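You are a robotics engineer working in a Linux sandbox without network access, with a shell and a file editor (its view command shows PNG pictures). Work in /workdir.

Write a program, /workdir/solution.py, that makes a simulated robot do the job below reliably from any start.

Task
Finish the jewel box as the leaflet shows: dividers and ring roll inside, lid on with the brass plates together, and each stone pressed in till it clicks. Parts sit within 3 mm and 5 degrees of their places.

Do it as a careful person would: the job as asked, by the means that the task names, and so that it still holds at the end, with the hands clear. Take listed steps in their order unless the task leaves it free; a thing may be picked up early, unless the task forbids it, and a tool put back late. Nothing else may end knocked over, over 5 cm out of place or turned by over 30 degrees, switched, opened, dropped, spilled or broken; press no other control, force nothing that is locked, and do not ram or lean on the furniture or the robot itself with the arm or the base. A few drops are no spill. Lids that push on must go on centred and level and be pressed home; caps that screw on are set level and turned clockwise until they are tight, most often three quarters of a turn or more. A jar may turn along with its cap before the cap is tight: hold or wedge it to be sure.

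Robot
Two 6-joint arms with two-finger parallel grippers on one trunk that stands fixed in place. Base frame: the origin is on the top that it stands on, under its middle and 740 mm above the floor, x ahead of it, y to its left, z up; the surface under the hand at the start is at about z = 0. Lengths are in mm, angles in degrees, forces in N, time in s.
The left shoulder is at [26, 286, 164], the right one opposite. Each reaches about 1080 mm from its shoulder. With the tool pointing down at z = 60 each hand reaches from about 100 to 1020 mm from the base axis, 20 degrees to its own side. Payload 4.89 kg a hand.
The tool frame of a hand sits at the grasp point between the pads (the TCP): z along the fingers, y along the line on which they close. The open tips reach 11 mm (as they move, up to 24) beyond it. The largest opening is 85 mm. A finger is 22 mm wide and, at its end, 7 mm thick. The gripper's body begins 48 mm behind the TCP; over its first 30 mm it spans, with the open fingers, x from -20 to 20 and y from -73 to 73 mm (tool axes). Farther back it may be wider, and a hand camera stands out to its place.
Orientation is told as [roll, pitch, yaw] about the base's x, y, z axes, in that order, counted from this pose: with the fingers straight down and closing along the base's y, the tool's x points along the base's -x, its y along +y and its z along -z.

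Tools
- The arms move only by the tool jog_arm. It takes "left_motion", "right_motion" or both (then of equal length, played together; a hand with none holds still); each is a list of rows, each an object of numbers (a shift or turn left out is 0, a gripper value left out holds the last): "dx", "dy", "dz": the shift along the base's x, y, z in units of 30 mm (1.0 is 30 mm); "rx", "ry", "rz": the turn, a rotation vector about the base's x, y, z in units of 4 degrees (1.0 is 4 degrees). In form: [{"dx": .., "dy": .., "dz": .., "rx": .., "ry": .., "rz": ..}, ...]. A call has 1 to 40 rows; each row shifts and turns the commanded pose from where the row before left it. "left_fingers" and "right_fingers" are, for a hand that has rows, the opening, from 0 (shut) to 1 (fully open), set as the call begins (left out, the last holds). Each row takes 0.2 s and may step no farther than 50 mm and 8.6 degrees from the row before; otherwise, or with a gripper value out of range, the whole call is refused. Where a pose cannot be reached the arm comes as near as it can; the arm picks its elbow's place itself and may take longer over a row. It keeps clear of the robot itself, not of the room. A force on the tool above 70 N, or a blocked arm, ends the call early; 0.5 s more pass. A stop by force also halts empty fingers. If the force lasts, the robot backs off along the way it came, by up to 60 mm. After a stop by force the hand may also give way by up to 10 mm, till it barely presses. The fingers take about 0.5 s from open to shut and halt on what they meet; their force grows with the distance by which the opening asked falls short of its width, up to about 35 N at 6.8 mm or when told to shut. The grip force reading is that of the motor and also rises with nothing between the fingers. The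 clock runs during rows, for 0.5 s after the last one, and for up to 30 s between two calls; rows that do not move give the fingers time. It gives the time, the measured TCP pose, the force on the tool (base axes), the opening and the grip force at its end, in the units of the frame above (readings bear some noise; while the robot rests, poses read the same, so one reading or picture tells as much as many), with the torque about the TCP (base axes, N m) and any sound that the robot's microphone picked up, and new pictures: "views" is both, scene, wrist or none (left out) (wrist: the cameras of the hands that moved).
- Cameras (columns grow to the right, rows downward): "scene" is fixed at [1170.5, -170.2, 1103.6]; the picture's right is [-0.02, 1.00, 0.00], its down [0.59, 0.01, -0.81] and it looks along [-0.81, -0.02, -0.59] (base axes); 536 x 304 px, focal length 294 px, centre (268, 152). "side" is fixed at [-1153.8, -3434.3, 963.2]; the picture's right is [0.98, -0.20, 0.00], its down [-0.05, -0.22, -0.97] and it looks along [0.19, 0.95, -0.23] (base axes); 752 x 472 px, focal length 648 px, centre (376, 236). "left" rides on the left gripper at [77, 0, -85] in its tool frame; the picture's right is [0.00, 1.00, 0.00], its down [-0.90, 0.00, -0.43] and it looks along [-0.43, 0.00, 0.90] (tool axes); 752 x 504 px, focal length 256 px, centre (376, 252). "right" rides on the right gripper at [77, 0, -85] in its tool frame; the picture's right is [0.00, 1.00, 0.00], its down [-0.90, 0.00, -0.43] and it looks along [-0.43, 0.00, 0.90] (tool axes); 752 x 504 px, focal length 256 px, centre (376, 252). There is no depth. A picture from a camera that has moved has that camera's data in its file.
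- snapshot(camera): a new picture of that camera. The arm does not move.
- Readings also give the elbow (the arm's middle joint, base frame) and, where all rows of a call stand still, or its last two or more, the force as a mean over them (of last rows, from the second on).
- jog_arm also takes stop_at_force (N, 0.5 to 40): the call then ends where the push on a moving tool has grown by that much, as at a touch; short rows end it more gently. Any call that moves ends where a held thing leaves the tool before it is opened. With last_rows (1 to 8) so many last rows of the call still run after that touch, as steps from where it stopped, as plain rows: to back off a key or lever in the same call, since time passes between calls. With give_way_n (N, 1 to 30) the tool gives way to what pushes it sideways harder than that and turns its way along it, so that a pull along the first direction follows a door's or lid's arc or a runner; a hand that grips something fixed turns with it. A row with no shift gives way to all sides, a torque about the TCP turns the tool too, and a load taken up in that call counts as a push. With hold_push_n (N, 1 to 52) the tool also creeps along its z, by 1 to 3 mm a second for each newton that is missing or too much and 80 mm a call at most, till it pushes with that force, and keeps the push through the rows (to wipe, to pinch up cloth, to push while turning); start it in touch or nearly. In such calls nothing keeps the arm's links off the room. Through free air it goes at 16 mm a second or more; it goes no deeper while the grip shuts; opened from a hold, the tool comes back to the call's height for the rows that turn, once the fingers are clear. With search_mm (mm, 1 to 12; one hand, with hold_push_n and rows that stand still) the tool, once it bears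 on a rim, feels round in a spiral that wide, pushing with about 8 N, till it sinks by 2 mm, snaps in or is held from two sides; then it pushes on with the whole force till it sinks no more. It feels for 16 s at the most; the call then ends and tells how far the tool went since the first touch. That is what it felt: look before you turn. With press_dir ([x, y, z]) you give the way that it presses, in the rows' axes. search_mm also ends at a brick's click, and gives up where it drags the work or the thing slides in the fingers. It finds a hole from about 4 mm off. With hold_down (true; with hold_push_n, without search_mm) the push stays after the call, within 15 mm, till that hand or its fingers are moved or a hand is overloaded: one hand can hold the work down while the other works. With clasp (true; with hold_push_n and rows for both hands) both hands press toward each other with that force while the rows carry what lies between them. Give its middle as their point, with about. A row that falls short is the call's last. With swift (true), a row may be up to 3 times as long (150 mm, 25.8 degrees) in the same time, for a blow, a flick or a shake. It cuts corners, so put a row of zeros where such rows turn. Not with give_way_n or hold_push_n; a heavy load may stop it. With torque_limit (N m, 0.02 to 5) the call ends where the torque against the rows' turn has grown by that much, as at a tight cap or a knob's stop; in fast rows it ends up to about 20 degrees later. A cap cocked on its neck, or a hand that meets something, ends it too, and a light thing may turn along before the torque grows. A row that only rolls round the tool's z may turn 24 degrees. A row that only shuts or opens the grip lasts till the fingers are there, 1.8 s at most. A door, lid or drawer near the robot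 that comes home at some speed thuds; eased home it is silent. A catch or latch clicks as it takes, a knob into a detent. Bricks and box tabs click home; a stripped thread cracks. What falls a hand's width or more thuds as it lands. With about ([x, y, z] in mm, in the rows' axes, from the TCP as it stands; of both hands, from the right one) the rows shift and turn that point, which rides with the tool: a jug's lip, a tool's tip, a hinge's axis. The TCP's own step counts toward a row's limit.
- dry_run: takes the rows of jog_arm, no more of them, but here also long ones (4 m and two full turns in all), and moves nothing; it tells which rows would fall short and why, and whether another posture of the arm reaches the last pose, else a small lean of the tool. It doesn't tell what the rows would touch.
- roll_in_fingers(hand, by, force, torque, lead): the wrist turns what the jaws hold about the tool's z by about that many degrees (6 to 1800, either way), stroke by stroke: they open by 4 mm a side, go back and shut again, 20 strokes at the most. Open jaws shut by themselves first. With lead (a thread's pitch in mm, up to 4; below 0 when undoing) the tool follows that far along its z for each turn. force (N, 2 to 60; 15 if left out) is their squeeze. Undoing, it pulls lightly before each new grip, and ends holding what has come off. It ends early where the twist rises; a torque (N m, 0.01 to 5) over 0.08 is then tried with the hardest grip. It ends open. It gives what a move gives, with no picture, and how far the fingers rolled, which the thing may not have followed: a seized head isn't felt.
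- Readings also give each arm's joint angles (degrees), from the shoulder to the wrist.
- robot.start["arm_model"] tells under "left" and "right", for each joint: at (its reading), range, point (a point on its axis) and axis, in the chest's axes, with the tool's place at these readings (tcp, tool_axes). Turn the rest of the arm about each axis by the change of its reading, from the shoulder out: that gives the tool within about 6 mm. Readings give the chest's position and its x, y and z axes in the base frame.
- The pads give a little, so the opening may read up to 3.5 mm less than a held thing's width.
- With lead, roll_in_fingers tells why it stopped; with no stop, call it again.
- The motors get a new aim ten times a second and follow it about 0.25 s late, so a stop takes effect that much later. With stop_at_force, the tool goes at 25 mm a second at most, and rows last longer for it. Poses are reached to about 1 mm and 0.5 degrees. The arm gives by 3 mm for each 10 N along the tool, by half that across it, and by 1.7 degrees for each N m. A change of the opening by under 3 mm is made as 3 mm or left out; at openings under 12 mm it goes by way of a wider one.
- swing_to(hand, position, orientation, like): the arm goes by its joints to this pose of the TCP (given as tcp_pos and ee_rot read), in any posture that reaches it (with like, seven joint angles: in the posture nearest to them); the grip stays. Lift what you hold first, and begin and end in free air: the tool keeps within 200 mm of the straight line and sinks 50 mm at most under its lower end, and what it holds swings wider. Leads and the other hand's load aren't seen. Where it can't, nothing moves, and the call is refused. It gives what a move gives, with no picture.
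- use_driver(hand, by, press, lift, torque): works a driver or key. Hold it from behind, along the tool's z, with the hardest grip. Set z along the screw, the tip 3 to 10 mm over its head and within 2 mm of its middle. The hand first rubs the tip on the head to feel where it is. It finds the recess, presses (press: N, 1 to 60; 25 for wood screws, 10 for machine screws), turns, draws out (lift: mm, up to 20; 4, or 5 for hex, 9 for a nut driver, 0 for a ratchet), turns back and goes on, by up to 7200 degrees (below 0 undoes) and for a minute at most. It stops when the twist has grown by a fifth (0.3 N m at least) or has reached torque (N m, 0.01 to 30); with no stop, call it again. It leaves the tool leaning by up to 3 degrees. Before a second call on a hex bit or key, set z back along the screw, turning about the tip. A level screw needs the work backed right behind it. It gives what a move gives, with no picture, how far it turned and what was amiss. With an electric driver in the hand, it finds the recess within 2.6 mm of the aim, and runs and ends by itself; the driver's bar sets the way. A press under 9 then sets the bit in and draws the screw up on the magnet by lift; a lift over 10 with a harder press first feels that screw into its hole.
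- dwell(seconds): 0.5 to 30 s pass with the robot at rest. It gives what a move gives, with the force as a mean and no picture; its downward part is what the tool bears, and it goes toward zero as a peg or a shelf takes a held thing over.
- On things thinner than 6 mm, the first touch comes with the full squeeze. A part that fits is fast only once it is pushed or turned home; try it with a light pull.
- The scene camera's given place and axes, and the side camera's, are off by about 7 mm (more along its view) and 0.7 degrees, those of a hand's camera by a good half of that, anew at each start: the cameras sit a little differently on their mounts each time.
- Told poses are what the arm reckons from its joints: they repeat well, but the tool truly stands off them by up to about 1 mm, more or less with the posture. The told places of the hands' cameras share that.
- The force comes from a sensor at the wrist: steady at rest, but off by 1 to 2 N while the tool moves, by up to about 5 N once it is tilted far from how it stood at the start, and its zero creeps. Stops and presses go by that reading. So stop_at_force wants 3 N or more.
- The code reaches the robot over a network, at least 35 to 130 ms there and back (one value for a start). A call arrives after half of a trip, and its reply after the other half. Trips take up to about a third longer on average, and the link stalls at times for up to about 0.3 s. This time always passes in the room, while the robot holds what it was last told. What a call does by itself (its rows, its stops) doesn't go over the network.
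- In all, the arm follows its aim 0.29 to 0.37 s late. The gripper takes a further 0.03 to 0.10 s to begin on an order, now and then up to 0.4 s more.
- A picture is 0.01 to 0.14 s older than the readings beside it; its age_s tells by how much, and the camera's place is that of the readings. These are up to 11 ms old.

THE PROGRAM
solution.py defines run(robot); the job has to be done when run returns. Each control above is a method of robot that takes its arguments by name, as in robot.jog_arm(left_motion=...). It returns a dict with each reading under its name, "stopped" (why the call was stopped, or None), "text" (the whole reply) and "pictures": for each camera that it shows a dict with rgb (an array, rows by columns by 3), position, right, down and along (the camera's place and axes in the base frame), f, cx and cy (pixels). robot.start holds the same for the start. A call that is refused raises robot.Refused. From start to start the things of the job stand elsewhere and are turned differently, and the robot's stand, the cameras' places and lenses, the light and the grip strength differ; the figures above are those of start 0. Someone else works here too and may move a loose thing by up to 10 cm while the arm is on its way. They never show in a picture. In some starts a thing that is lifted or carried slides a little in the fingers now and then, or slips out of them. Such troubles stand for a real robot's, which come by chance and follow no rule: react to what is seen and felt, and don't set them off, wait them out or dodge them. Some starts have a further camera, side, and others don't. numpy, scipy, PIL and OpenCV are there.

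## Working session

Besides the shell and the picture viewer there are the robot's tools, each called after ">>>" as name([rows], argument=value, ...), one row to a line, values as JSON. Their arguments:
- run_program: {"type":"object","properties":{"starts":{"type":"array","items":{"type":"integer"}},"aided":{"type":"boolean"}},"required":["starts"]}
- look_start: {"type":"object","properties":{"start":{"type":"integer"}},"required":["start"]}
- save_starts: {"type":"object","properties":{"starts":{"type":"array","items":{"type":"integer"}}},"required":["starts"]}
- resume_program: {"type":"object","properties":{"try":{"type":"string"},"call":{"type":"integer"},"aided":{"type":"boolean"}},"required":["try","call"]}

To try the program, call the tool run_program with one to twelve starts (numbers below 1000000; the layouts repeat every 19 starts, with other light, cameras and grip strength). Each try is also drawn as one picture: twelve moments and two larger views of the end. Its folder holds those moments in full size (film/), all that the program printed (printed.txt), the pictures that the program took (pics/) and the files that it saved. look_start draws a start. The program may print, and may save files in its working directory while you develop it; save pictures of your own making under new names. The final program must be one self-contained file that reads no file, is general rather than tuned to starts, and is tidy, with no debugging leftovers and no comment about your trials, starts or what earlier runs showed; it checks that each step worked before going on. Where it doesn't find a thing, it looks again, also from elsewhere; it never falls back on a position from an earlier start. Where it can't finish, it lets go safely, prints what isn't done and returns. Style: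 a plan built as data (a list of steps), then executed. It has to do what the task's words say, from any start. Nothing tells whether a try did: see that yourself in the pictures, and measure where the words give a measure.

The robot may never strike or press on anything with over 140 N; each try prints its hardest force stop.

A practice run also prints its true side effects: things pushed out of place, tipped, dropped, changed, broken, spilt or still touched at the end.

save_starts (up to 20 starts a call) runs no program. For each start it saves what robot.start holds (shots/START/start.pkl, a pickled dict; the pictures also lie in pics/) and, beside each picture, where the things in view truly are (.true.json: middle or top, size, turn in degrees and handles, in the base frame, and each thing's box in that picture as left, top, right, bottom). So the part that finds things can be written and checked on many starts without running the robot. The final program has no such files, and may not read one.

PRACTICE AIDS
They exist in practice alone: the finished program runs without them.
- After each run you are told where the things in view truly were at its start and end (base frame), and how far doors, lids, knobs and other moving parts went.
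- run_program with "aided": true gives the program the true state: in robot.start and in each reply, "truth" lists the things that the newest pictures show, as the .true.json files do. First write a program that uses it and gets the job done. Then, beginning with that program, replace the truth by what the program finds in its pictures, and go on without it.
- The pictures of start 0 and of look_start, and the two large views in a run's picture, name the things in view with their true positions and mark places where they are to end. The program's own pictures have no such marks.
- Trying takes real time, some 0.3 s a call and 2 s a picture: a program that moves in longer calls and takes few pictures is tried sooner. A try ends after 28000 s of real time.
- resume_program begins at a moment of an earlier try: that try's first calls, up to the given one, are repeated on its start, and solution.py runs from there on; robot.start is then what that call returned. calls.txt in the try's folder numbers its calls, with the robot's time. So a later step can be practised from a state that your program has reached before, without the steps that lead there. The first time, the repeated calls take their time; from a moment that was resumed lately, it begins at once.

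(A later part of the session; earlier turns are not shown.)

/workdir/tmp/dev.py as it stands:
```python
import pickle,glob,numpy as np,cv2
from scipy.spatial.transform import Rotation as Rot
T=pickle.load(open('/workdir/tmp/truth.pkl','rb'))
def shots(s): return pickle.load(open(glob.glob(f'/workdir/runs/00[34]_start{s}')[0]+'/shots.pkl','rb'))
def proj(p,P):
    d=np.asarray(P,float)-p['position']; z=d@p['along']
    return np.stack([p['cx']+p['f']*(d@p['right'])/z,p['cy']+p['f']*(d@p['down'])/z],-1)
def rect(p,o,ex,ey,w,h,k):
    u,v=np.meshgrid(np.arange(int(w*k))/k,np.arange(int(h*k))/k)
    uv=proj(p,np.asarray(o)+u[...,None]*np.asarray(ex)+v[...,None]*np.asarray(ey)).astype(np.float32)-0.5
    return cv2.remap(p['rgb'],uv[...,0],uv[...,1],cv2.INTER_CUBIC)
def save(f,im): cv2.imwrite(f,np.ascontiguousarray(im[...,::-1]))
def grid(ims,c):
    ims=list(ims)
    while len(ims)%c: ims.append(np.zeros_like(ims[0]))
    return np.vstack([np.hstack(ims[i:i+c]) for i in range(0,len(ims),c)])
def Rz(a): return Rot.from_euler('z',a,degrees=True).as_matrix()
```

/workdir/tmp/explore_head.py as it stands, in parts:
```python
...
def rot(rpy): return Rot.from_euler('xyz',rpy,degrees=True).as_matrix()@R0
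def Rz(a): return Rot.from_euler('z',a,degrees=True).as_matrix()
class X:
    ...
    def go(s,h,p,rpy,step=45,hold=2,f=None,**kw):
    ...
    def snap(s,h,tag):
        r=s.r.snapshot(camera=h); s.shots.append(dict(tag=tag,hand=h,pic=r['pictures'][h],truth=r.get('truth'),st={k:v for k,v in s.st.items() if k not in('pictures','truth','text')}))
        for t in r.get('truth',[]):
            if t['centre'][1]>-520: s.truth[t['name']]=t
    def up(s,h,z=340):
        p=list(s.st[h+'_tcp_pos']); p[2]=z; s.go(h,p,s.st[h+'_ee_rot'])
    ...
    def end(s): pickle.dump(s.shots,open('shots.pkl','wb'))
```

```bash
cd /workdir; grep -v -e '130. *\]' -e '150\]' -e '130\]' runs/006_start4/log.txt | sed -e "s/, *'truth', 'pictures'//; s/'stopped', 'text', 't'//; s/the force on the tool changed.*tool got//; s/\[.*\] -> //" | cut -c1-200 | sed -n '5,200p' | grep -v '^\[(' | head -75; grep '^\[(' runs/006_start4/log.txt | tail -1;  cd tmp; python3 -c "
from dev import *
sh=pickle.load(open('../runs/006_start4/shots.pkl','rb'))
print(len(sh))
save('a.png',grid([sh[i]['pic']['rgb'][:470,150:610] for i in (1,2,5,7,8,9,13,14,16,17,18,20)],4))
"
```

```text
left [369.4, 347.2, 39.4] [0.3, -0.1, -58.7] None [0.2, -0.1, 0.4] 30.3 0.0 12.4 
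grip 0 5.9 40.7 [0.1, 0.0, 0.7] None
left [336.4, 104.5, 82.8] [-0.2, -0.2, -4.4] None [0.1, -0.1, 0.3] 5.9 40.2 20.4 
left [336.4, 104.3, 43.5] [-0.2, -0.1, -4.9] stopped in row 23 (left hand):  [-0.2, -0.1, 1.7] 5.9 40.7 25.5 
grip 16 15.9 0.1 [0.4, -0.3, 0.5] None
left [414.6, 373.4, 40.5] [0.1, 0.2, -59.1] None [0.2, -0.1, 0.3] 30.0 0.1 33.9 
grip 0 5.9 40.4 [0.3, 0.0, 0.5] None
left [335.4, 81.8, 82.1] [0.1, -0.1, -94.5] None [0.2, -0.1, 0.2] 5.9 40.4 41.9 
left [335.8, 81.5, 44.7] [0.2, 0.0, -94.9] stopped in row 22 (left hand):  [0.1, -0.2, 1.3] 5.9 39.9 46.9 
grip 16 15.9 0.0 [0.2, -0.3, 0.5] None
left [179.8, 278.0, 130.2] [-0.3, 0.3, -41.3] None [0.4, -0.1, 0.2] 55.9 0.1 55.9 
grip 0 0.0 31.1 [0.4, -0.1, 0.1] None
left [358.2, 53.7, 89.8] [0.2, 0.1, -94.8] None [-0.1, -0.2, 0.6] 0.0 32.0 65.0 
left [357.8, 51.8, 66.4] [-0.2, 0.1, -94.5] None [0.1, -0.2, 0.3] 0.0 31.6 68.5 
grip 44 44.8 0.0 [0.1, 0.0, 0.4] None
left [565.0, -168.4, 49.9] [-0.3, -0.2, 74.2] None [0.3, 0.1, 0.6] 39.6 0.0 82.6 
grip 0 20.0 41.8 [-0.6, 0.6, 2.1] None
left [334.6, 81.7, 97.8] [0.0, 0.0, -94.9] None [-0.2, 0.0, -1.9] 20.0 41.5 96.2 
left [335.4, 81.5, 85.1] [0.0, -0.1, -94.9] stopped in row 9 (left hand):  [0.0, -0.1, -1.4] 20.0 41.8 98.7 
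grip 40 40.0 0.1 [0.2, 0.0, 0.4] None
left [428.6, -45.7, 31.3] [0.1, 0.1, -75.7] None [-0.1, 0.3, 0.5] 48.1 0.0 106.1 
grip 0 21.8 41.7 [0.0, 0.1, 1.1] None
left [330.3, 26.2, 95.1] [0.0, -0.4, -4.8] None [0.1, -0.1, 0.1] 21.8 42.1 114.5 
left [330.3, 26.4, 85.2] [0.0, -0.4, -4.8] stopped in row 8 (left hand):  [0.3, -0.2, 1.2] 21.8 41.4 116.8 
grip 44 44.0 0.0 [0.1, -0.2, 0.4] None
left [330.4, 26.3, 100.3] [0.3, 0.0, -4.9] None [0.1, 0.2, 0.4] 0.0 33.3 121.7 
left [330.4, 26.3, 93.2] [0.3, 0.0, -4.9] stopped in row 6 (left hand):  [0.3, -0.3, 1.3] 0.0 33.9 123.5 
[330.5, 26.2, 93.2] [0.1, -0.1, 3.0] [] []
[330.8, 26.0, 93.0] [-0.5, 0.4, 8.1] [] []
[330.7, 26.2, 93.0] [0.2, -0.4, 10.4] [] []
[330.8, 26.2, 92.8] [-0.3, 0.0, 15.6] [] []
[330.4, 26.1, 91.9] [-1.4, 0.8, 16.3] ['heard: snap'] [, 'heard']
[330.5, 26.0, 91.9] [-3.9, 3.2, 21.4] [] []
[330.7, 26.1, 91.9] [-2.4, 2.5, 23.5] [] []
[330.8, 26.1, 91.8] [-3.6, 2.9, 28.7] [] []
left [340.7, 236.6, 31.0] [-0.1, 0.2, -4.9] None [0.0, 0.1, 0.5] 48.1 0.0 139.5 
grip 0 20.7 41.9 [-0.1, 0.1, 0.4] None
left [364.2, 51.9, 94.8] [0.0, -0.2, -4.8] None [0.2, 0.2, 0.6] 0.0 29.4 146.7 
left [365.1, 52.4, 80.2] [0.0, -0.2, -4.8] stopped in row 11 (left hand):  [0.3, -0.2, 1.2] 0.0 31.6 149.4 
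grip 32 31.8 0.0 [0.2, 0.0, 0.6] None
left [364.6, 51.7, 99.3] [0.2, 0.0, -4.8] None [0.2, 0.0, 0.3] 0.0 33.6 154.3 
left [364.9, 51.8, 80.4] [-0.1, 0.2, -4.5] None [0.1, 0.1, 0.5] 0.0 33.8 157.5 
[364.9, 51.7, 80.1] [0.3, 0.1, 2.5] [] []
[365.0, 51.7, 80.1] [-0.3, 0.5, 6.1] [] []
[365.0, 51.7, 80.0] [-1.6, 1.4, 11.3] [] []
[365.1, 51.7, 80.0] [-2.0, 2.0, 14.4] [] []
[365.2, 51.6, 79.9] [-3.0, 2.6, 19.4] [] []
[365.3, 51.5, 79.9] [-3.5, 3.2, 21.9] [] []
[365.4, 51.4, 79.9] [-4.7, 4.0, 27.1] [] []
[365.2, 51.6, 79.9] [-3.2, 1.9, 29.4] [] []
left [447.7, 73.9, 30.3] [0.0, 0.2, -34.8] None [0.2, 0.0, 0.3] 48.1 0.0 173.6 
grip 0 18.9 42.1 [0.2, -0.2, 0.2] None
left [301.2, 56.9, 94.9] [-0.2, -0.1, -4.6] None [0.4, 0.2, 0.3] 18.9 41.8 180.9 
left [301.4, 56.7, 83.5] [-0.2, -0.1, -4.6] stopped in row 9 (left hand):  [0.4, 0.0, 1.4] 18.9 41.2 183.3 
grip 32 31.4 0.1 [0.5, 0.2, 0.4] None
left [301.2, 56.9, 100.1] [0.0, 0.2, -4.6] None [0.3, 0.0, 0.2] 0.0 33.9 188.2 
left [301.7, 56.6, 91.9] [0.0, 0.0, -4.6] stopped in row 7 (left hand):  [0.4, -0.2, 1.2] 0.0 31.6 190.2 
[301.8, 56.5, 91.8] [-0.4, 0.2, 5.7] [] []
[301.8, 56.4, 91.7] [-1.2, 1.2, 8.4] [] []
[301.7, 56.5, 91.7] [0.0, 0.1, 10.5] [] []
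[301.9, 56.3, 91.5] [-2.9, 2.5, 16.4] [] []
[301.5, 56.5, 90.7] [-2.2, 1.5, 16.9] ['heard: snap'] [, 'heard']
[301.6, 56.3, 90.7] [-4.1, 3.6, 22.1] [] []
[301.6, 56.3, 90.7] [-2.5, 1.8, 24.0] [] []
[301.8, 56.2, 90.6] [-3.5, 2.9, 29.5] [] []
[('jewel box', [0.5, 0.9, 21.0], -95.0, 0), ('short divider', [-22.5, 0.0, 21.0], -5.0, 0), ('long divider', [-0.5, 0.8, 21.0], -95.0, 0), ('jewel box lid', [-0.5, 0.8, 58.0], -95.0, 0), ('oval stone', [54.7, 0.3, 60.0], 84.0, 0), ('round stone', [-28.0, -31.5, 60.0], -101.0, 142), ('square stone', [26.2, -32.1, 59.0], 85.0, 0)]
31
```

View /workdir/tmp/a.png

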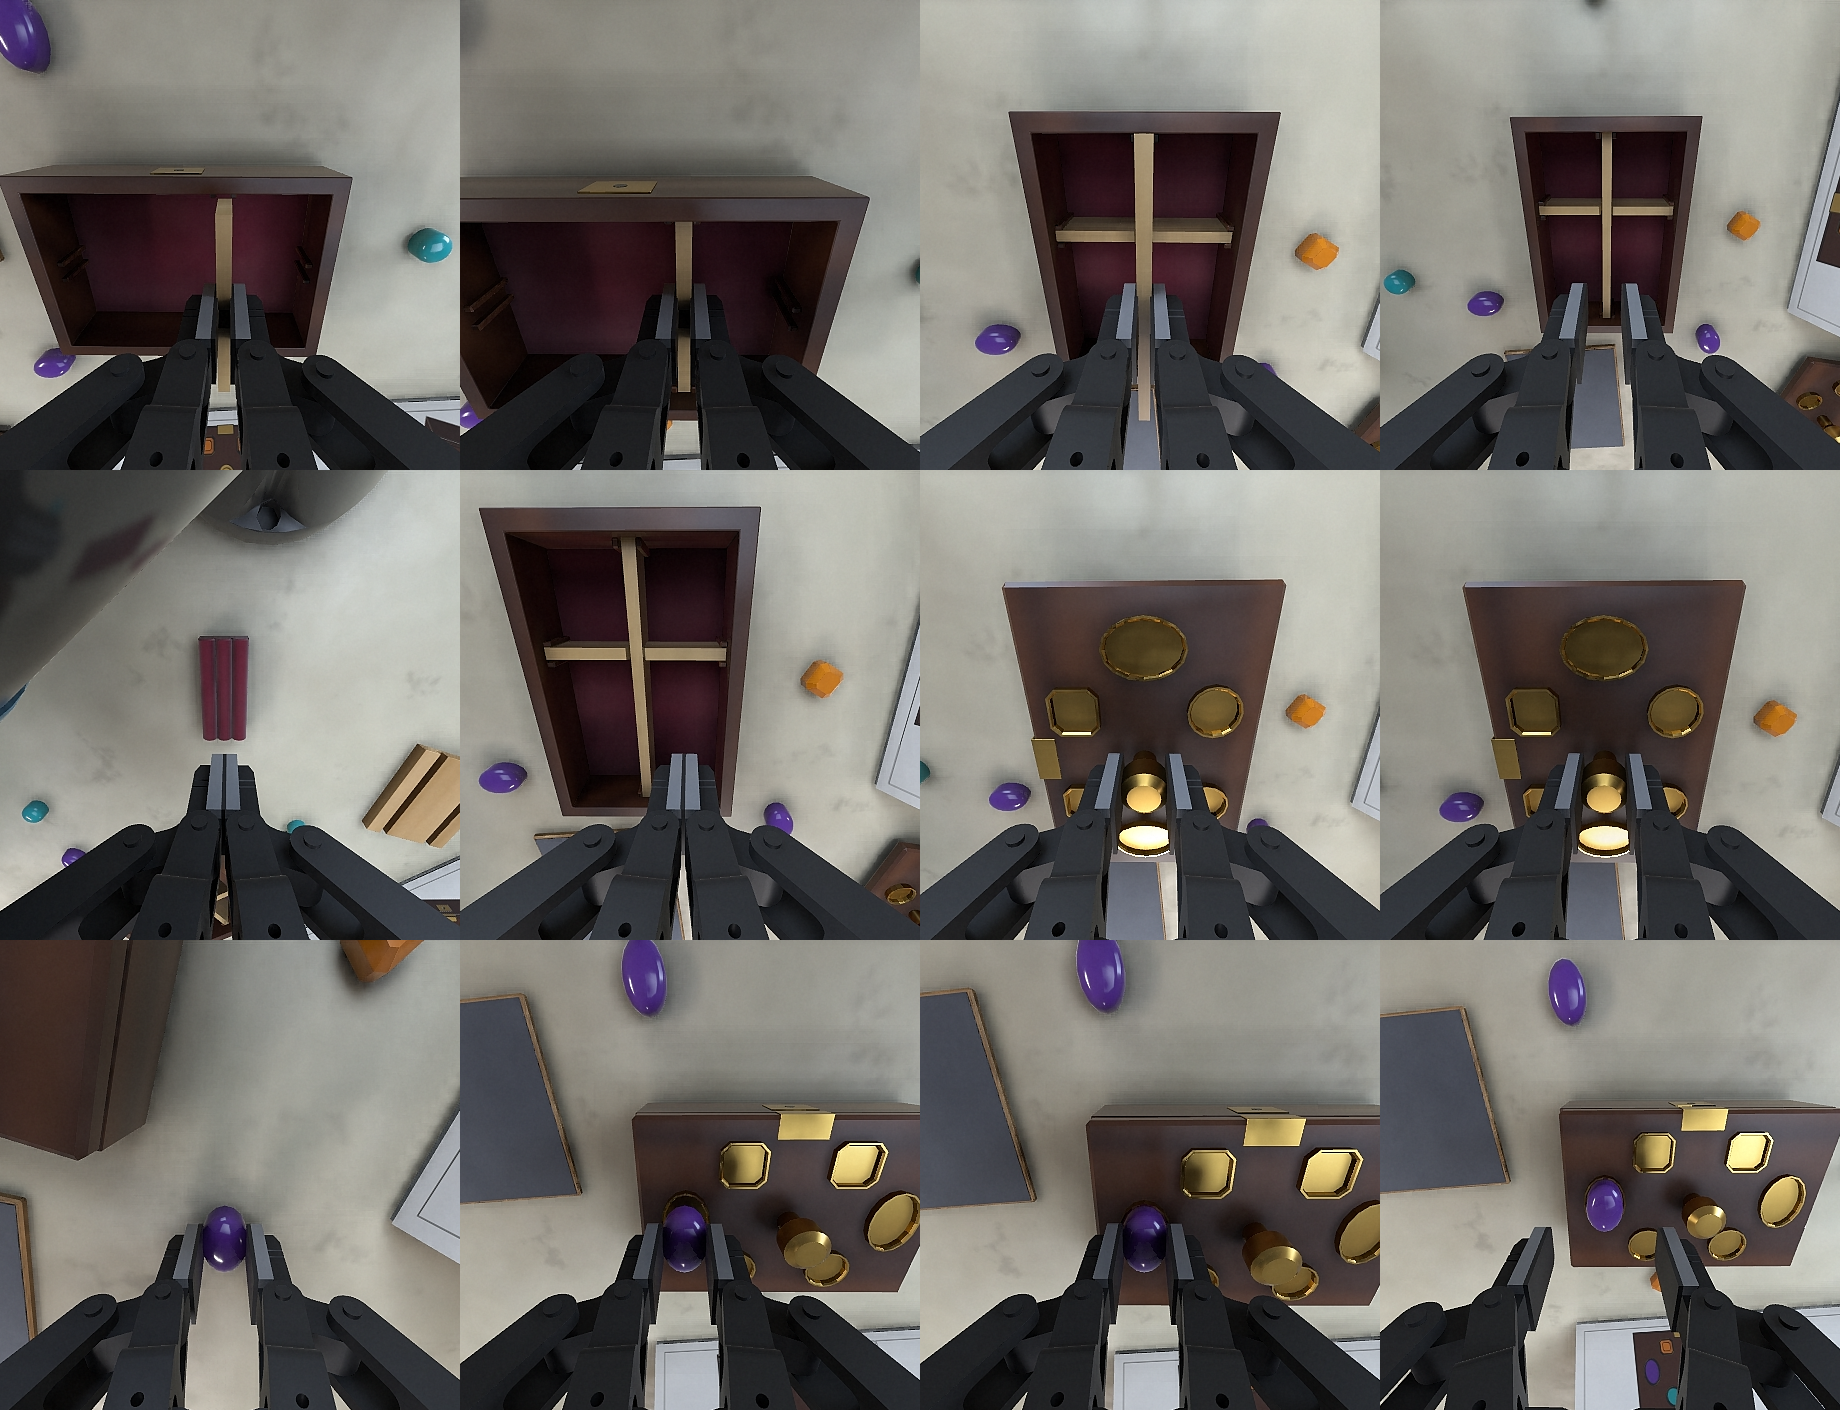

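```bash
cd /workdir; grep -n -B1 -A4 'grip 0 20.7' runs/006_start4/log.txt | cut -c1-330; grep -n -B3 'grip 0 0.0 31.1' runs/006_start4/log.txt | cut -c1-400
```

```text
74-left [341.  237.   30.5] [ 0.   0.  -4.7] -> [340.7, 236.6, 31.0] [-0.1, 0.2, -4.9] None [0.0, 0.1, 0.5] 48.1 0.0 139.5 
75:grip 0 20.7 41.9 [-0.1, 0.1, 0.4] None
76-left [341 237 130] [ 0.   0.  -4.7] -> [341.3, 236.9, 129.8] [-0.2, 0.0, -4.4] None [0.0, -0.1, -0.8] 20.7 41.8 143.4 
77-left [364.8  52.  130. ] [ 0.   0.  -4.7] -> [365.2, 52.9, 129.3] [0.4, 0.2, -4.9] stopped in row 6 (left hand): the held thing left the tool; the commanded pose is now the measured one [0.2, 0.1, 0.3] 0.0 29.6 145.1 
78-left [364.8  52.   95. ] [ 0.   0.  -4.7] -> [364.2, 51.9, 94.8] [0.0, -0.2, -4.8] None [0.2, 0.2, 0.6] 0.0 29.4 146.7 
79-left [364.8  52.   76. ] [ 0.   0.  -4.7] -> [365.1, 52.4, 80.2] [0.0, -0.2, -4.8] stopped in row 11 (left hand): the force on the tool changed by as much as was asked; the commanded pose now lies on the row's line, as far along as the tool got [0.3, -0.2, 1.2] 0.0 31.6 149.4 
25-left [300 200 130] [  0   0 -41] -> [299.2, 200.4, 130.2] [0.0, -0.3, -40.7] None [0.3, -0.3, 0.1] 15.9 0.1 53.4 
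26-left [171 283 130] [  0   0 -41] -> [179.8, 277.8, 130.0] [-0.2, 0.1, -41.2] None [0.4, -0.2, 0.3] 55.9 0.0 54.9 
27-left [171.  283.   36.5] [  0   0 -41] -> [179.8, 278.0, 130.2] [-0.3, 0.3, -41.3] None [0.4, -0.1, 0.2] 55.9 0.1 55.9 
28:grip 0 0.0 31.1 [0.4, -0.1, 0.1] None
```

```bash
cd /workdir; cp tmp/explore_head.py solution.py; cat >> solution.py <<'EOF'
def run(robot):
    x=X(robot); L,R='left','right'
    x.up(L); x.up(R); x.go(R,[420,-420,350],[0,0,0]); x.go(L,[420,300,350],[0,0,0])
    def arc(h,a0,a1):
        s=1 if h==L else -1
        for a in np.linspace(a0,a1,5)[1:]:
            x.go(h,np.array([60,420*s,350])+Rz(s*a)@[380,-134*s,0],[0,0,s*a],hold=0)
    arc(R,20,115); x.p(x.st['text']); x.snap('scene','park')
    rng=np.random.default_rng(0); out=[]
    def dry(h,poses):
        p0=np.array(x.st[h+'_tcp_pos']); Ra=rot(x.st[h+'_ee_rot']); rows=[]
        for p,rpy in poses:
            Rb=rot(rpy); rows.append(dict(zip(('dx','dy','dz','rx','ry','rz'),map(float,np.r_[(p-p0)/30,Rot.from_matrix(Rb@Ra.T).as_rotvec(degrees=True)/4])))); p0,Ra=np.array(p,float),Rb
        try: r=robot.dry_run(**{h+'_motion':rows})
        except robot.Refused as e: r={'text':'REFUSED '+str(e)}
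        return r
    r=dry(L,[(np.array([400,0,30.]),[0,0,0])]); x.p(r)
    r=dry(L,[(np.array([400,0,30.]),[0,0,0]),(np.array([171,283,30.]),[0,0,0]),(np.array([400,0,30.]),[0,0,0])]); x.p(r)
    r=dry(L,[(np.array([200,0,200.]),[0,0,0]),(np.array([0,0,200.]),[0,0,0])]); x.p(r)
    r=dry(L,[(np.array([400,0,-40.]),[0,0,0])]); x.p(r)
    for k in range(900):
        m=k%3
        if m==0: a=rng.uniform(-110,10); p=np.array([60,420,0])+Rz(a)@[rng.uniform(170,340),0,rng.choice([28,28,80,150,300])]
        elif m==1: p=np.array([rng.uniform(0,200),rng.uniform(-200,180),rng.choice([28,28,80,150,300])])
        else: p=np.array([rng.uniform(0,330),rng.uniform(-500,-180),rng.choice([28,28,80,150])])
        hd=np.degrees(np.arctan2(p[1]-420,p[0]-60)+np.arcsin(min(1,134/np.hypot(p[0]-60,p[1]-420))))
        yaw=hd+rng.uniform(-170,170); pitch=rng.choice([0,0,0,20,-20])
        mid=np.array([60,420,0])+Rz(hd)@[450,-134,200] if m==0 else np.array([380,p[1]*.7,200.])
        r=dry(L,[(mid,[0,0,yaw/2]),(mid,[0,pitch,yaw]),(p+[0,0,max(0,120-p[2])],[0,pitch,yaw]),(p,[0,pitch,yaw])]); out.append((p,pitch,yaw,r))
    pickle.dump((out,{k:v for k,v in x.st.items() if k not in('pictures','truth')}),open('dry.pkl','wb'))
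    x.go(L,[330,150,330],[0,25,0]); x.snap(L,'survey'); x.go(L,[330,0,200],[0,60,0]); x.snap(L,'mast'); x.go(L,[330,150,200],[0,60,30]); x.snap(L,'mast')
    x.end()
EOF
```

```text
(no output)
```

>>> run_program(starts=[13], aided=true)

```text
start 13: the program ran to its end; ended at 103 s after 919 calls; force stops 0; side effects: none; picture: runs/007_start13/film.png
truly, at the start (base frame, mm): jewel box middle [240.0, 153.0, 21.0], turned 81.0 degrees; short divider middle [314.0, 346.0, 17.0], turned -91.0 degrees; long divider middle [366.0, 344.0, 17.0], turned -91.0 degrees; ring roll middle [355.0, 111.0, 12.0], turned 93.0 degrees; jewel box lid middle [319.0, -146.0, 23.0], turned -87.0 degrees; oval stone middle [35.0, 99.0, 8.0], turned 131.0 degrees; oval stone middle [237.0, 20.0, 8.0], turned 106.0 degrees; leaflet middle [505.0, 106.0, 133.0], turned -88.0 degrees; divider rack middle [340.0, 345.0, 6.0], turned -91.0 degrees
truly, at the end (base frame, mm): jewel box middle [240.0, 153.0, 21.0], turned 81.0 degrees; short divider middle [314.0, 346.0, 17.0], turned -91.0 degrees; long divider middle [366.0, 344.0, 17.0], turned -91.0 degrees; ring roll middle [355.0, 111.0, 12.0], turned 93.0 degrees; jewel box lid middle [319.0, -146.0, 23.0], turned -87.0 degrees; oval stone middle [35.0, 99.0, 8.0], turned 131.0 degrees; oval stone middle [237.0, 20.0, 8.0], turned 106.0 degrees; round stone middle [226.0, -87.0, 14.0], turned 16.0 degrees; round stone middle [127.0, -304.0, 8.0], turned 53.0 degrees; square stone middle [172.0, -213.0, 13.0], turned -104.0 degrees; square stone middle [44.0, -88.0, 7.0], turned 135.0 degrees; leaflet middle [505.0, 106.0, 133.0], turned -88.0 degrees; divider rack middle [340.0, 345.0,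 6.0], turned -91.0 degrees; candle cup middle [255.0, -740.0, 189.0], turned -90.0 degrees; drip pan middle [255.0, -740.0, 170.0], turned -90.0 degrees; purple cone bead middle [255.0, -740.0, 153.0], turned -90.0 degrees
```

```bash
cd /workdir; grep -e "^{" -e '^right \[' runs/007_start13/log.txt | tail -6 | cut -c1-900; cd tmp; python3 -c "
from dev import *
import re,collections
out,st=pickle.load(open('../runs/007_start13/dry.pkl','rb'))
c=collections.Counter(re.sub(r'-?[0-9.]+','#',r['text']) for *_,r in out)
for k,v in c.most_common(8): print(v,repr(k[:330]))
sh=pickle.load(open('../runs/007_start13/shots.pkl','rb'))
save('a.png',grid([cv2.resize(x['pic']['rgb'],(752,504)) for x in sh],2))
"
```

```text
right [ 185.7 -802.8  350. ] [  0.    0.  -91.2] -> [186.4, -803.2, 349.5] [0.1, 0.1, -91.4] None [0.0, -0.5, -0.4] 85.2 0.1 12.4 
right [  20.9 -821.   350. ] [   0.    0. -115.] -> [20.5, -820.8, 350.5] [0.0, -0.2, -114.7] None [0.0, -0.4, 0.2] 85.2 0.0 14.0 
{'stopped': None, 'text': 'every row is in reach', 'every row is in reach': '', 'truth': [{'name': 'jewel box', 'centre': [240.0, 153.0, 21.0], 'size': [160.0, 110.0, 42.0], 'yaw': 81.0, 'tilt': 0, 'foot_top_z': [0.0, 42.0]}, {'name': 'short divider', 'centre': [314.0, 346.0, 17.0], 'size': [93.0, 6.0, 25.0], 'yaw': -91.0, 'tilt': 0, 'foot_top_z': [4.0, 29.0]}, {'name': 'long divider', 'centre': [366.0, 344.0, 17.0], 'size': [143.0, 6.0, 25.0], 'yaw': -91.0, 'tilt': 0, 'foot_top_z': [4.0, 29.0]}, {'name': 'ring roll', 'centre': [355.0, 111.0, 12.0], 'size': [80.0, 36.0, 24.0], 'yaw': 93.0, 'tilt': 0, 'foot_top_z': [0.0, 24.0]}, {'name': 'jewel box lid', 'centre': [319.0, -146.0, 23.0], 'size': [160.0, 110.0, 46.0], 'yaw': -87.0, 'tilt': 0, 'foot_top_z': [0.0, 46.0]}, {'name': 'oval stone', 'centre': [35.0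, 99.0, 8.0], 'size': [22.0, 32.0, 16.0], 'yaw': 131.0, 'tilt': 0, 'foot_top_z': [0.
{'stopped': None, 'text': "left hand would fall short: row 2, 3 (row 2: the arm would meet the robot's body; short by 73.0 mm and 0.0 degrees; another posture of the arm reaches the last pose)", 'left hand would fall short': "row 2, 3 (row 2: the arm would meet the robot's body; short by 73.0 mm and 0.0 degrees; another posture of the arm reaches the last pose)", 'truth': [{'name': 'jewel box', 'centre': [240.0, 153.0, 21.0], 'size': [160.0, 110.0, 42.0], 'yaw': 81.0, 'tilt': 0, 'foot_top_z': [0.0, 42.0]}, {'name': 'short divider', 'centre': [314.0, 346.0, 17.0], 'size': [93.0, 6.0, 25.0], 'yaw': -91.0, 'tilt': 0, 'foot_top_z': [4.0, 29.0]}, {'name': 'long divider', 'centre': [366.0, 344.0, 17.0], 'size': [143.0, 6.0, 25.0], 'yaw': -91.0, 'tilt': 0, 'foot_top_z': [4.0, 29.0]}, {'name': 'ring roll', 'centre': [355.0, 111.0, 12.0], 'size': [80.0, 36.0, 24.0], 'yaw': 93.0, 'tilt': 0, 'foot_
{'stopped': None, 'text': "left hand would fall short: row 2 (row 2: the arm would meet the robot's body; short by 67.0 mm and 0.0 degrees; no clear posture reaches the last pose from here; it does with the tool turned by [-15.0, 0.0, 0.0] degrees about the base axes)", 'left hand would fall short': "row 2 (row 2: the arm would meet the robot's body; short by 67.0 mm and 0.0 degrees; no clear posture reaches the last pose from here; it does with the tool turned by [-15.0, 0.0, 0.0] degrees about the base axes)", 'truth': [{'name': 'jewel box', 'centre': [240.0, 153.0, 21.0], 'size': [160.0, 110.0, 42.0], 'yaw': 81.0, 'tilt': 0, 'foot_top_z': [0.0, 42.0]}, {'name': 'short divider', 'centre': [314.0, 346.0, 17.0], 'size': [93.0, 6.0, 25.0], 'yaw': -91.0, 'tilt': 0, 'foot_top_z': [4.0, 29.0]}, {'name': 'long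 divider', 'centre': [366.0, 344.0, 17.0], 'size': [143.0, 6.0, 25.0], 'yaw': -91.0,
{'stopped': None, 'text': 'every row is in reach', 'every row is in reach': '', 'truth': [{'name': 'jewel box', 'centre': [240.0, 153.0, 21.0], 'size': [160.0, 110.0, 42.0], 'yaw': 81.0, 'tilt': 0, 'foot_top_z': [0.0, 42.0]}, {'name': 'short divider', 'centre': [314.0, 346.0, 17.0], 'size': [93.0, 6.0, 25.0], 'yaw': -91.0, 'tilt': 0, 'foot_top_z': [4.0, 29.0]}, {'name': 'long divider', 'centre': [366.0, 344.0, 17.0], 'size': [143.0, 6.0, 25.0], 'yaw': -91.0, 'tilt': 0, 'foot_top_z': [4.0, 29.0]}, {'name': 'ring roll', 'centre': [355.0, 111.0, 12.0], 'size': [80.0, 36.0, 24.0], 'yaw': 93.0, 'tilt': 0, 'foot_top_z': [0.0, 24.0]}, {'name': 'jewel box lid', 'centre': [319.0, -146.0, 23.0], 'size': [160.0, 110.0, 46.0], 'yaw': -87.0, 'tilt': 0, 'foot_top_z': [0.0, 46.0]}, {'name': 'oval stone', 'centre': [35.0, 99.0, 8.0], 'size': [22.0, 32.0, 16.0], 'yaw': 131.0, 'tilt': 0, 'foot_top_z': [0.
528 'every row is in reach'
115 'left hand would fall short: row #, # (row #: the arm would meet the other arm; short by # mm and # degrees; no clear posture reaches the last pose from here)'
56 "left hand would fall short: row #, # (row #: the arm would meet the robot's body; short by # mm and # degrees; no clear posture reaches the last pose from here; it does with the tool turned by [#, #, #] degrees about the base axes)"
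45 "left hand would fall short: row # (row #: the arm would meet the robot's body; short by # mm and # degrees; no clear posture reaches the last pose from here; it does with the tool turned by [#, #, #] degrees about the base axes)"
39 'left hand would fall short: row #, # (row #: the arm would meet the other arm; short by # mm and # degrees; no clear posture reaches the last pose from here; it does with the tool turned by [#, #, #] degrees about the base axes)'
17 'left hand would fall short: row #, #, # (row #: joint # at its end (# is at the shoulder); short by # mm and # degrees; no clear posture reaches the last pose from here)'
16 "left hand would fall short: row #, # (row #: the arm would meet the robot's body; short by # mm and # degrees; no clear posture reaches the last pose from here)"
15 'left hand would fall short: row #, # (row #: joint # at its end (# is at the shoulder); short by # mm and # degrees; another posture of the arm reaches the last pose)'
```

View /workdir/tmp/a.png

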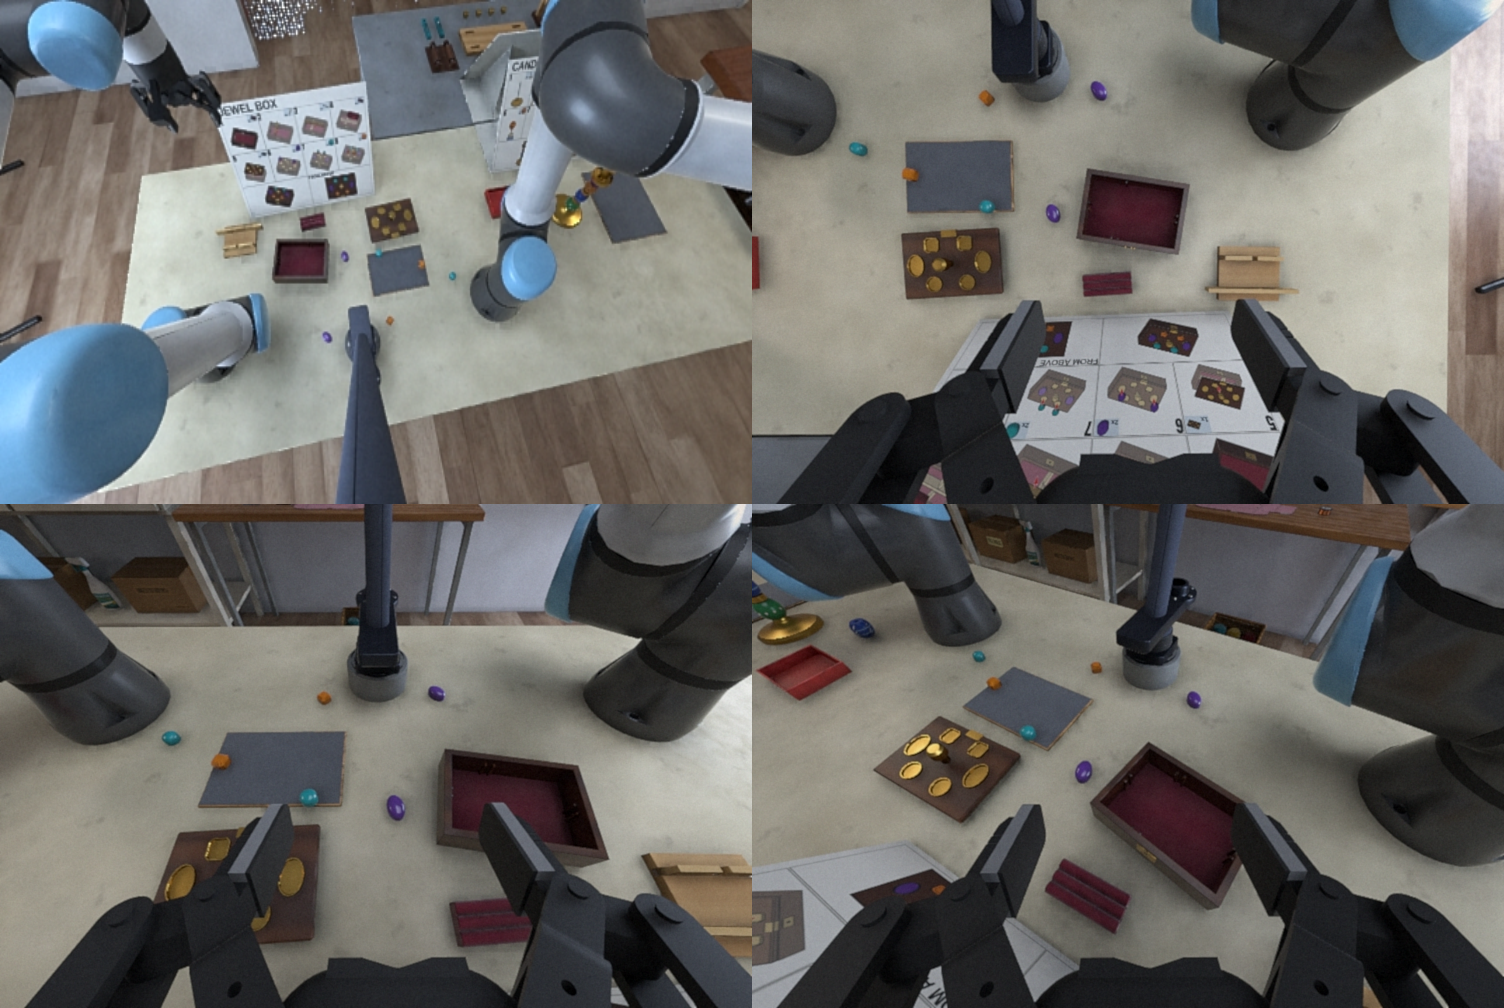

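```bash
cd /workdir; ls -la . tmp runs | head -120
```

```text
.:
total 40
drwxr-xr-x  7 agent agent 4096 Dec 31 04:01 .
drwxr-xr-x 22 root  root  4096 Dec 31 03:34 ..
drwxr-xr-x  2 agent agent 4096 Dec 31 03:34 pics
drwxr-xr-x 25 agent agent 4096 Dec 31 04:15 runs
drwxr-xr-x 21 agent agent 4096 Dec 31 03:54 shots
-rw-r--r--  1 agent agent 4321 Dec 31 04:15 solution.py
drwxr-xr-x  3 agent agent 4096 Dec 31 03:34 start0
drwxr-xr-x  2 agent agent 4096 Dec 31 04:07 tmp

runs:
total 100
drwxr-xr-x 25 agent agent 4096 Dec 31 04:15 .
drwxr-xr-x  7 agent agent 4096 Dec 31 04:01 ..
drwxr-xr-x  4 agent agent 4096 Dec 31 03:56 002_start0
drwxr-xr-x  4 agent agent 4096 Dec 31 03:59 003_start0
drwxr-xr-x  4 agent agent 4096 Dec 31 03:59 003_start1
drwxr-xr-x  4 agent agent 4096 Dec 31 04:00 003_start2
drwxr-xr-x  4 agent agent 4096 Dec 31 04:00 003_start3
drwxr-xr-x  4 agent agent 4096 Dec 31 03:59 003_start4
drwxr-xr-x  4 agent agent 4096 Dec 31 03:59 003_start5
drwxr-xr-x  4 agent agent 4096 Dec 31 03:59 003_start6
drwxr-xr-x  4 agent agent 4096 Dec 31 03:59 003_start7
drwxr-xr-x  4 agent agent 4096 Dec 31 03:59 003_start8
drwxr-xr-x  4 agent agent 4096 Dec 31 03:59 003_start9
drwxr-xr-x  4 agent agent 4096 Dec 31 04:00 004_start10
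drwxr-xr-x  4 agent agent 4096 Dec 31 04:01 004_start11
drwxr-xr-x  4 agent agent 4096 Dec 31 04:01 004_start12
drwxr-xr-x  4 agent agent 4096 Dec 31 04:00 004_start13
drwxr-xr-x  4 agent agent 4096 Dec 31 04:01 004_start14
drwxr-xr-x  4 agent agent 4096 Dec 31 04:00 004_start15
drwxr-xr-x  4 agent agent 4096 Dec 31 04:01 004_start16
drwxr-xr-x  4 agent agent 4096 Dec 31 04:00 004_start17
drwxr-xr-x  4 agent agent 4096 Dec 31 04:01 004_start18
drwxr-xr-x  4 agent agent 4096 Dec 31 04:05 005_start4
drwxr-xr-x  4 agent agent 4096 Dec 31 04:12 006_start4
drwxr-xr-x  4 agent agent 4096 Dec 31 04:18 007_start13

tmp:
total 8388
drwxr-xr-x 2 agent agent    4096 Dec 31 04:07 .
drwxr-xr-x 7 agent agent    4096 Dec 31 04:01 ..
-rw-r--r-- 1 agent agent 2162780 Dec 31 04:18 a.png
-rw-r--r-- 1 agent agent 1197417 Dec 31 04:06 b.png
-rw-r--r-- 1 agent agent     256 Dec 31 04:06 cal4.npy
-rw-r--r-- 1 agent agent     965 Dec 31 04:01 dev.py
-rw-r--r-- 1 agent agent    2089 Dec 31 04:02 explore_head.py
-rw-r--r-- 1 agent agent    2946 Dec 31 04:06 fit0.py
-rw-r--r-- 1 agent agent     176 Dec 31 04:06 lidpose.npy
-rw-r--r-- 1 agent agent    1841 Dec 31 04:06 meas.py
-rw-r--r-- 1 agent agent    1725 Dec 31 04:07 meas2.py
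-rw-r--r-- 1 agent agent     576 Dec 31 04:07 meas3.py
-rw-r--r-- 1 agent agent     567 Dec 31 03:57 mont.py
-rw-r--r-- 1 agent agent 2442998 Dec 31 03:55 scenes0.png
-rw-r--r-- 1 agent agent 2675968 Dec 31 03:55 scenes1.png
-rw-r--r-- 1 agent agent   49354 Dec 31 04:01 truth.pkl
```

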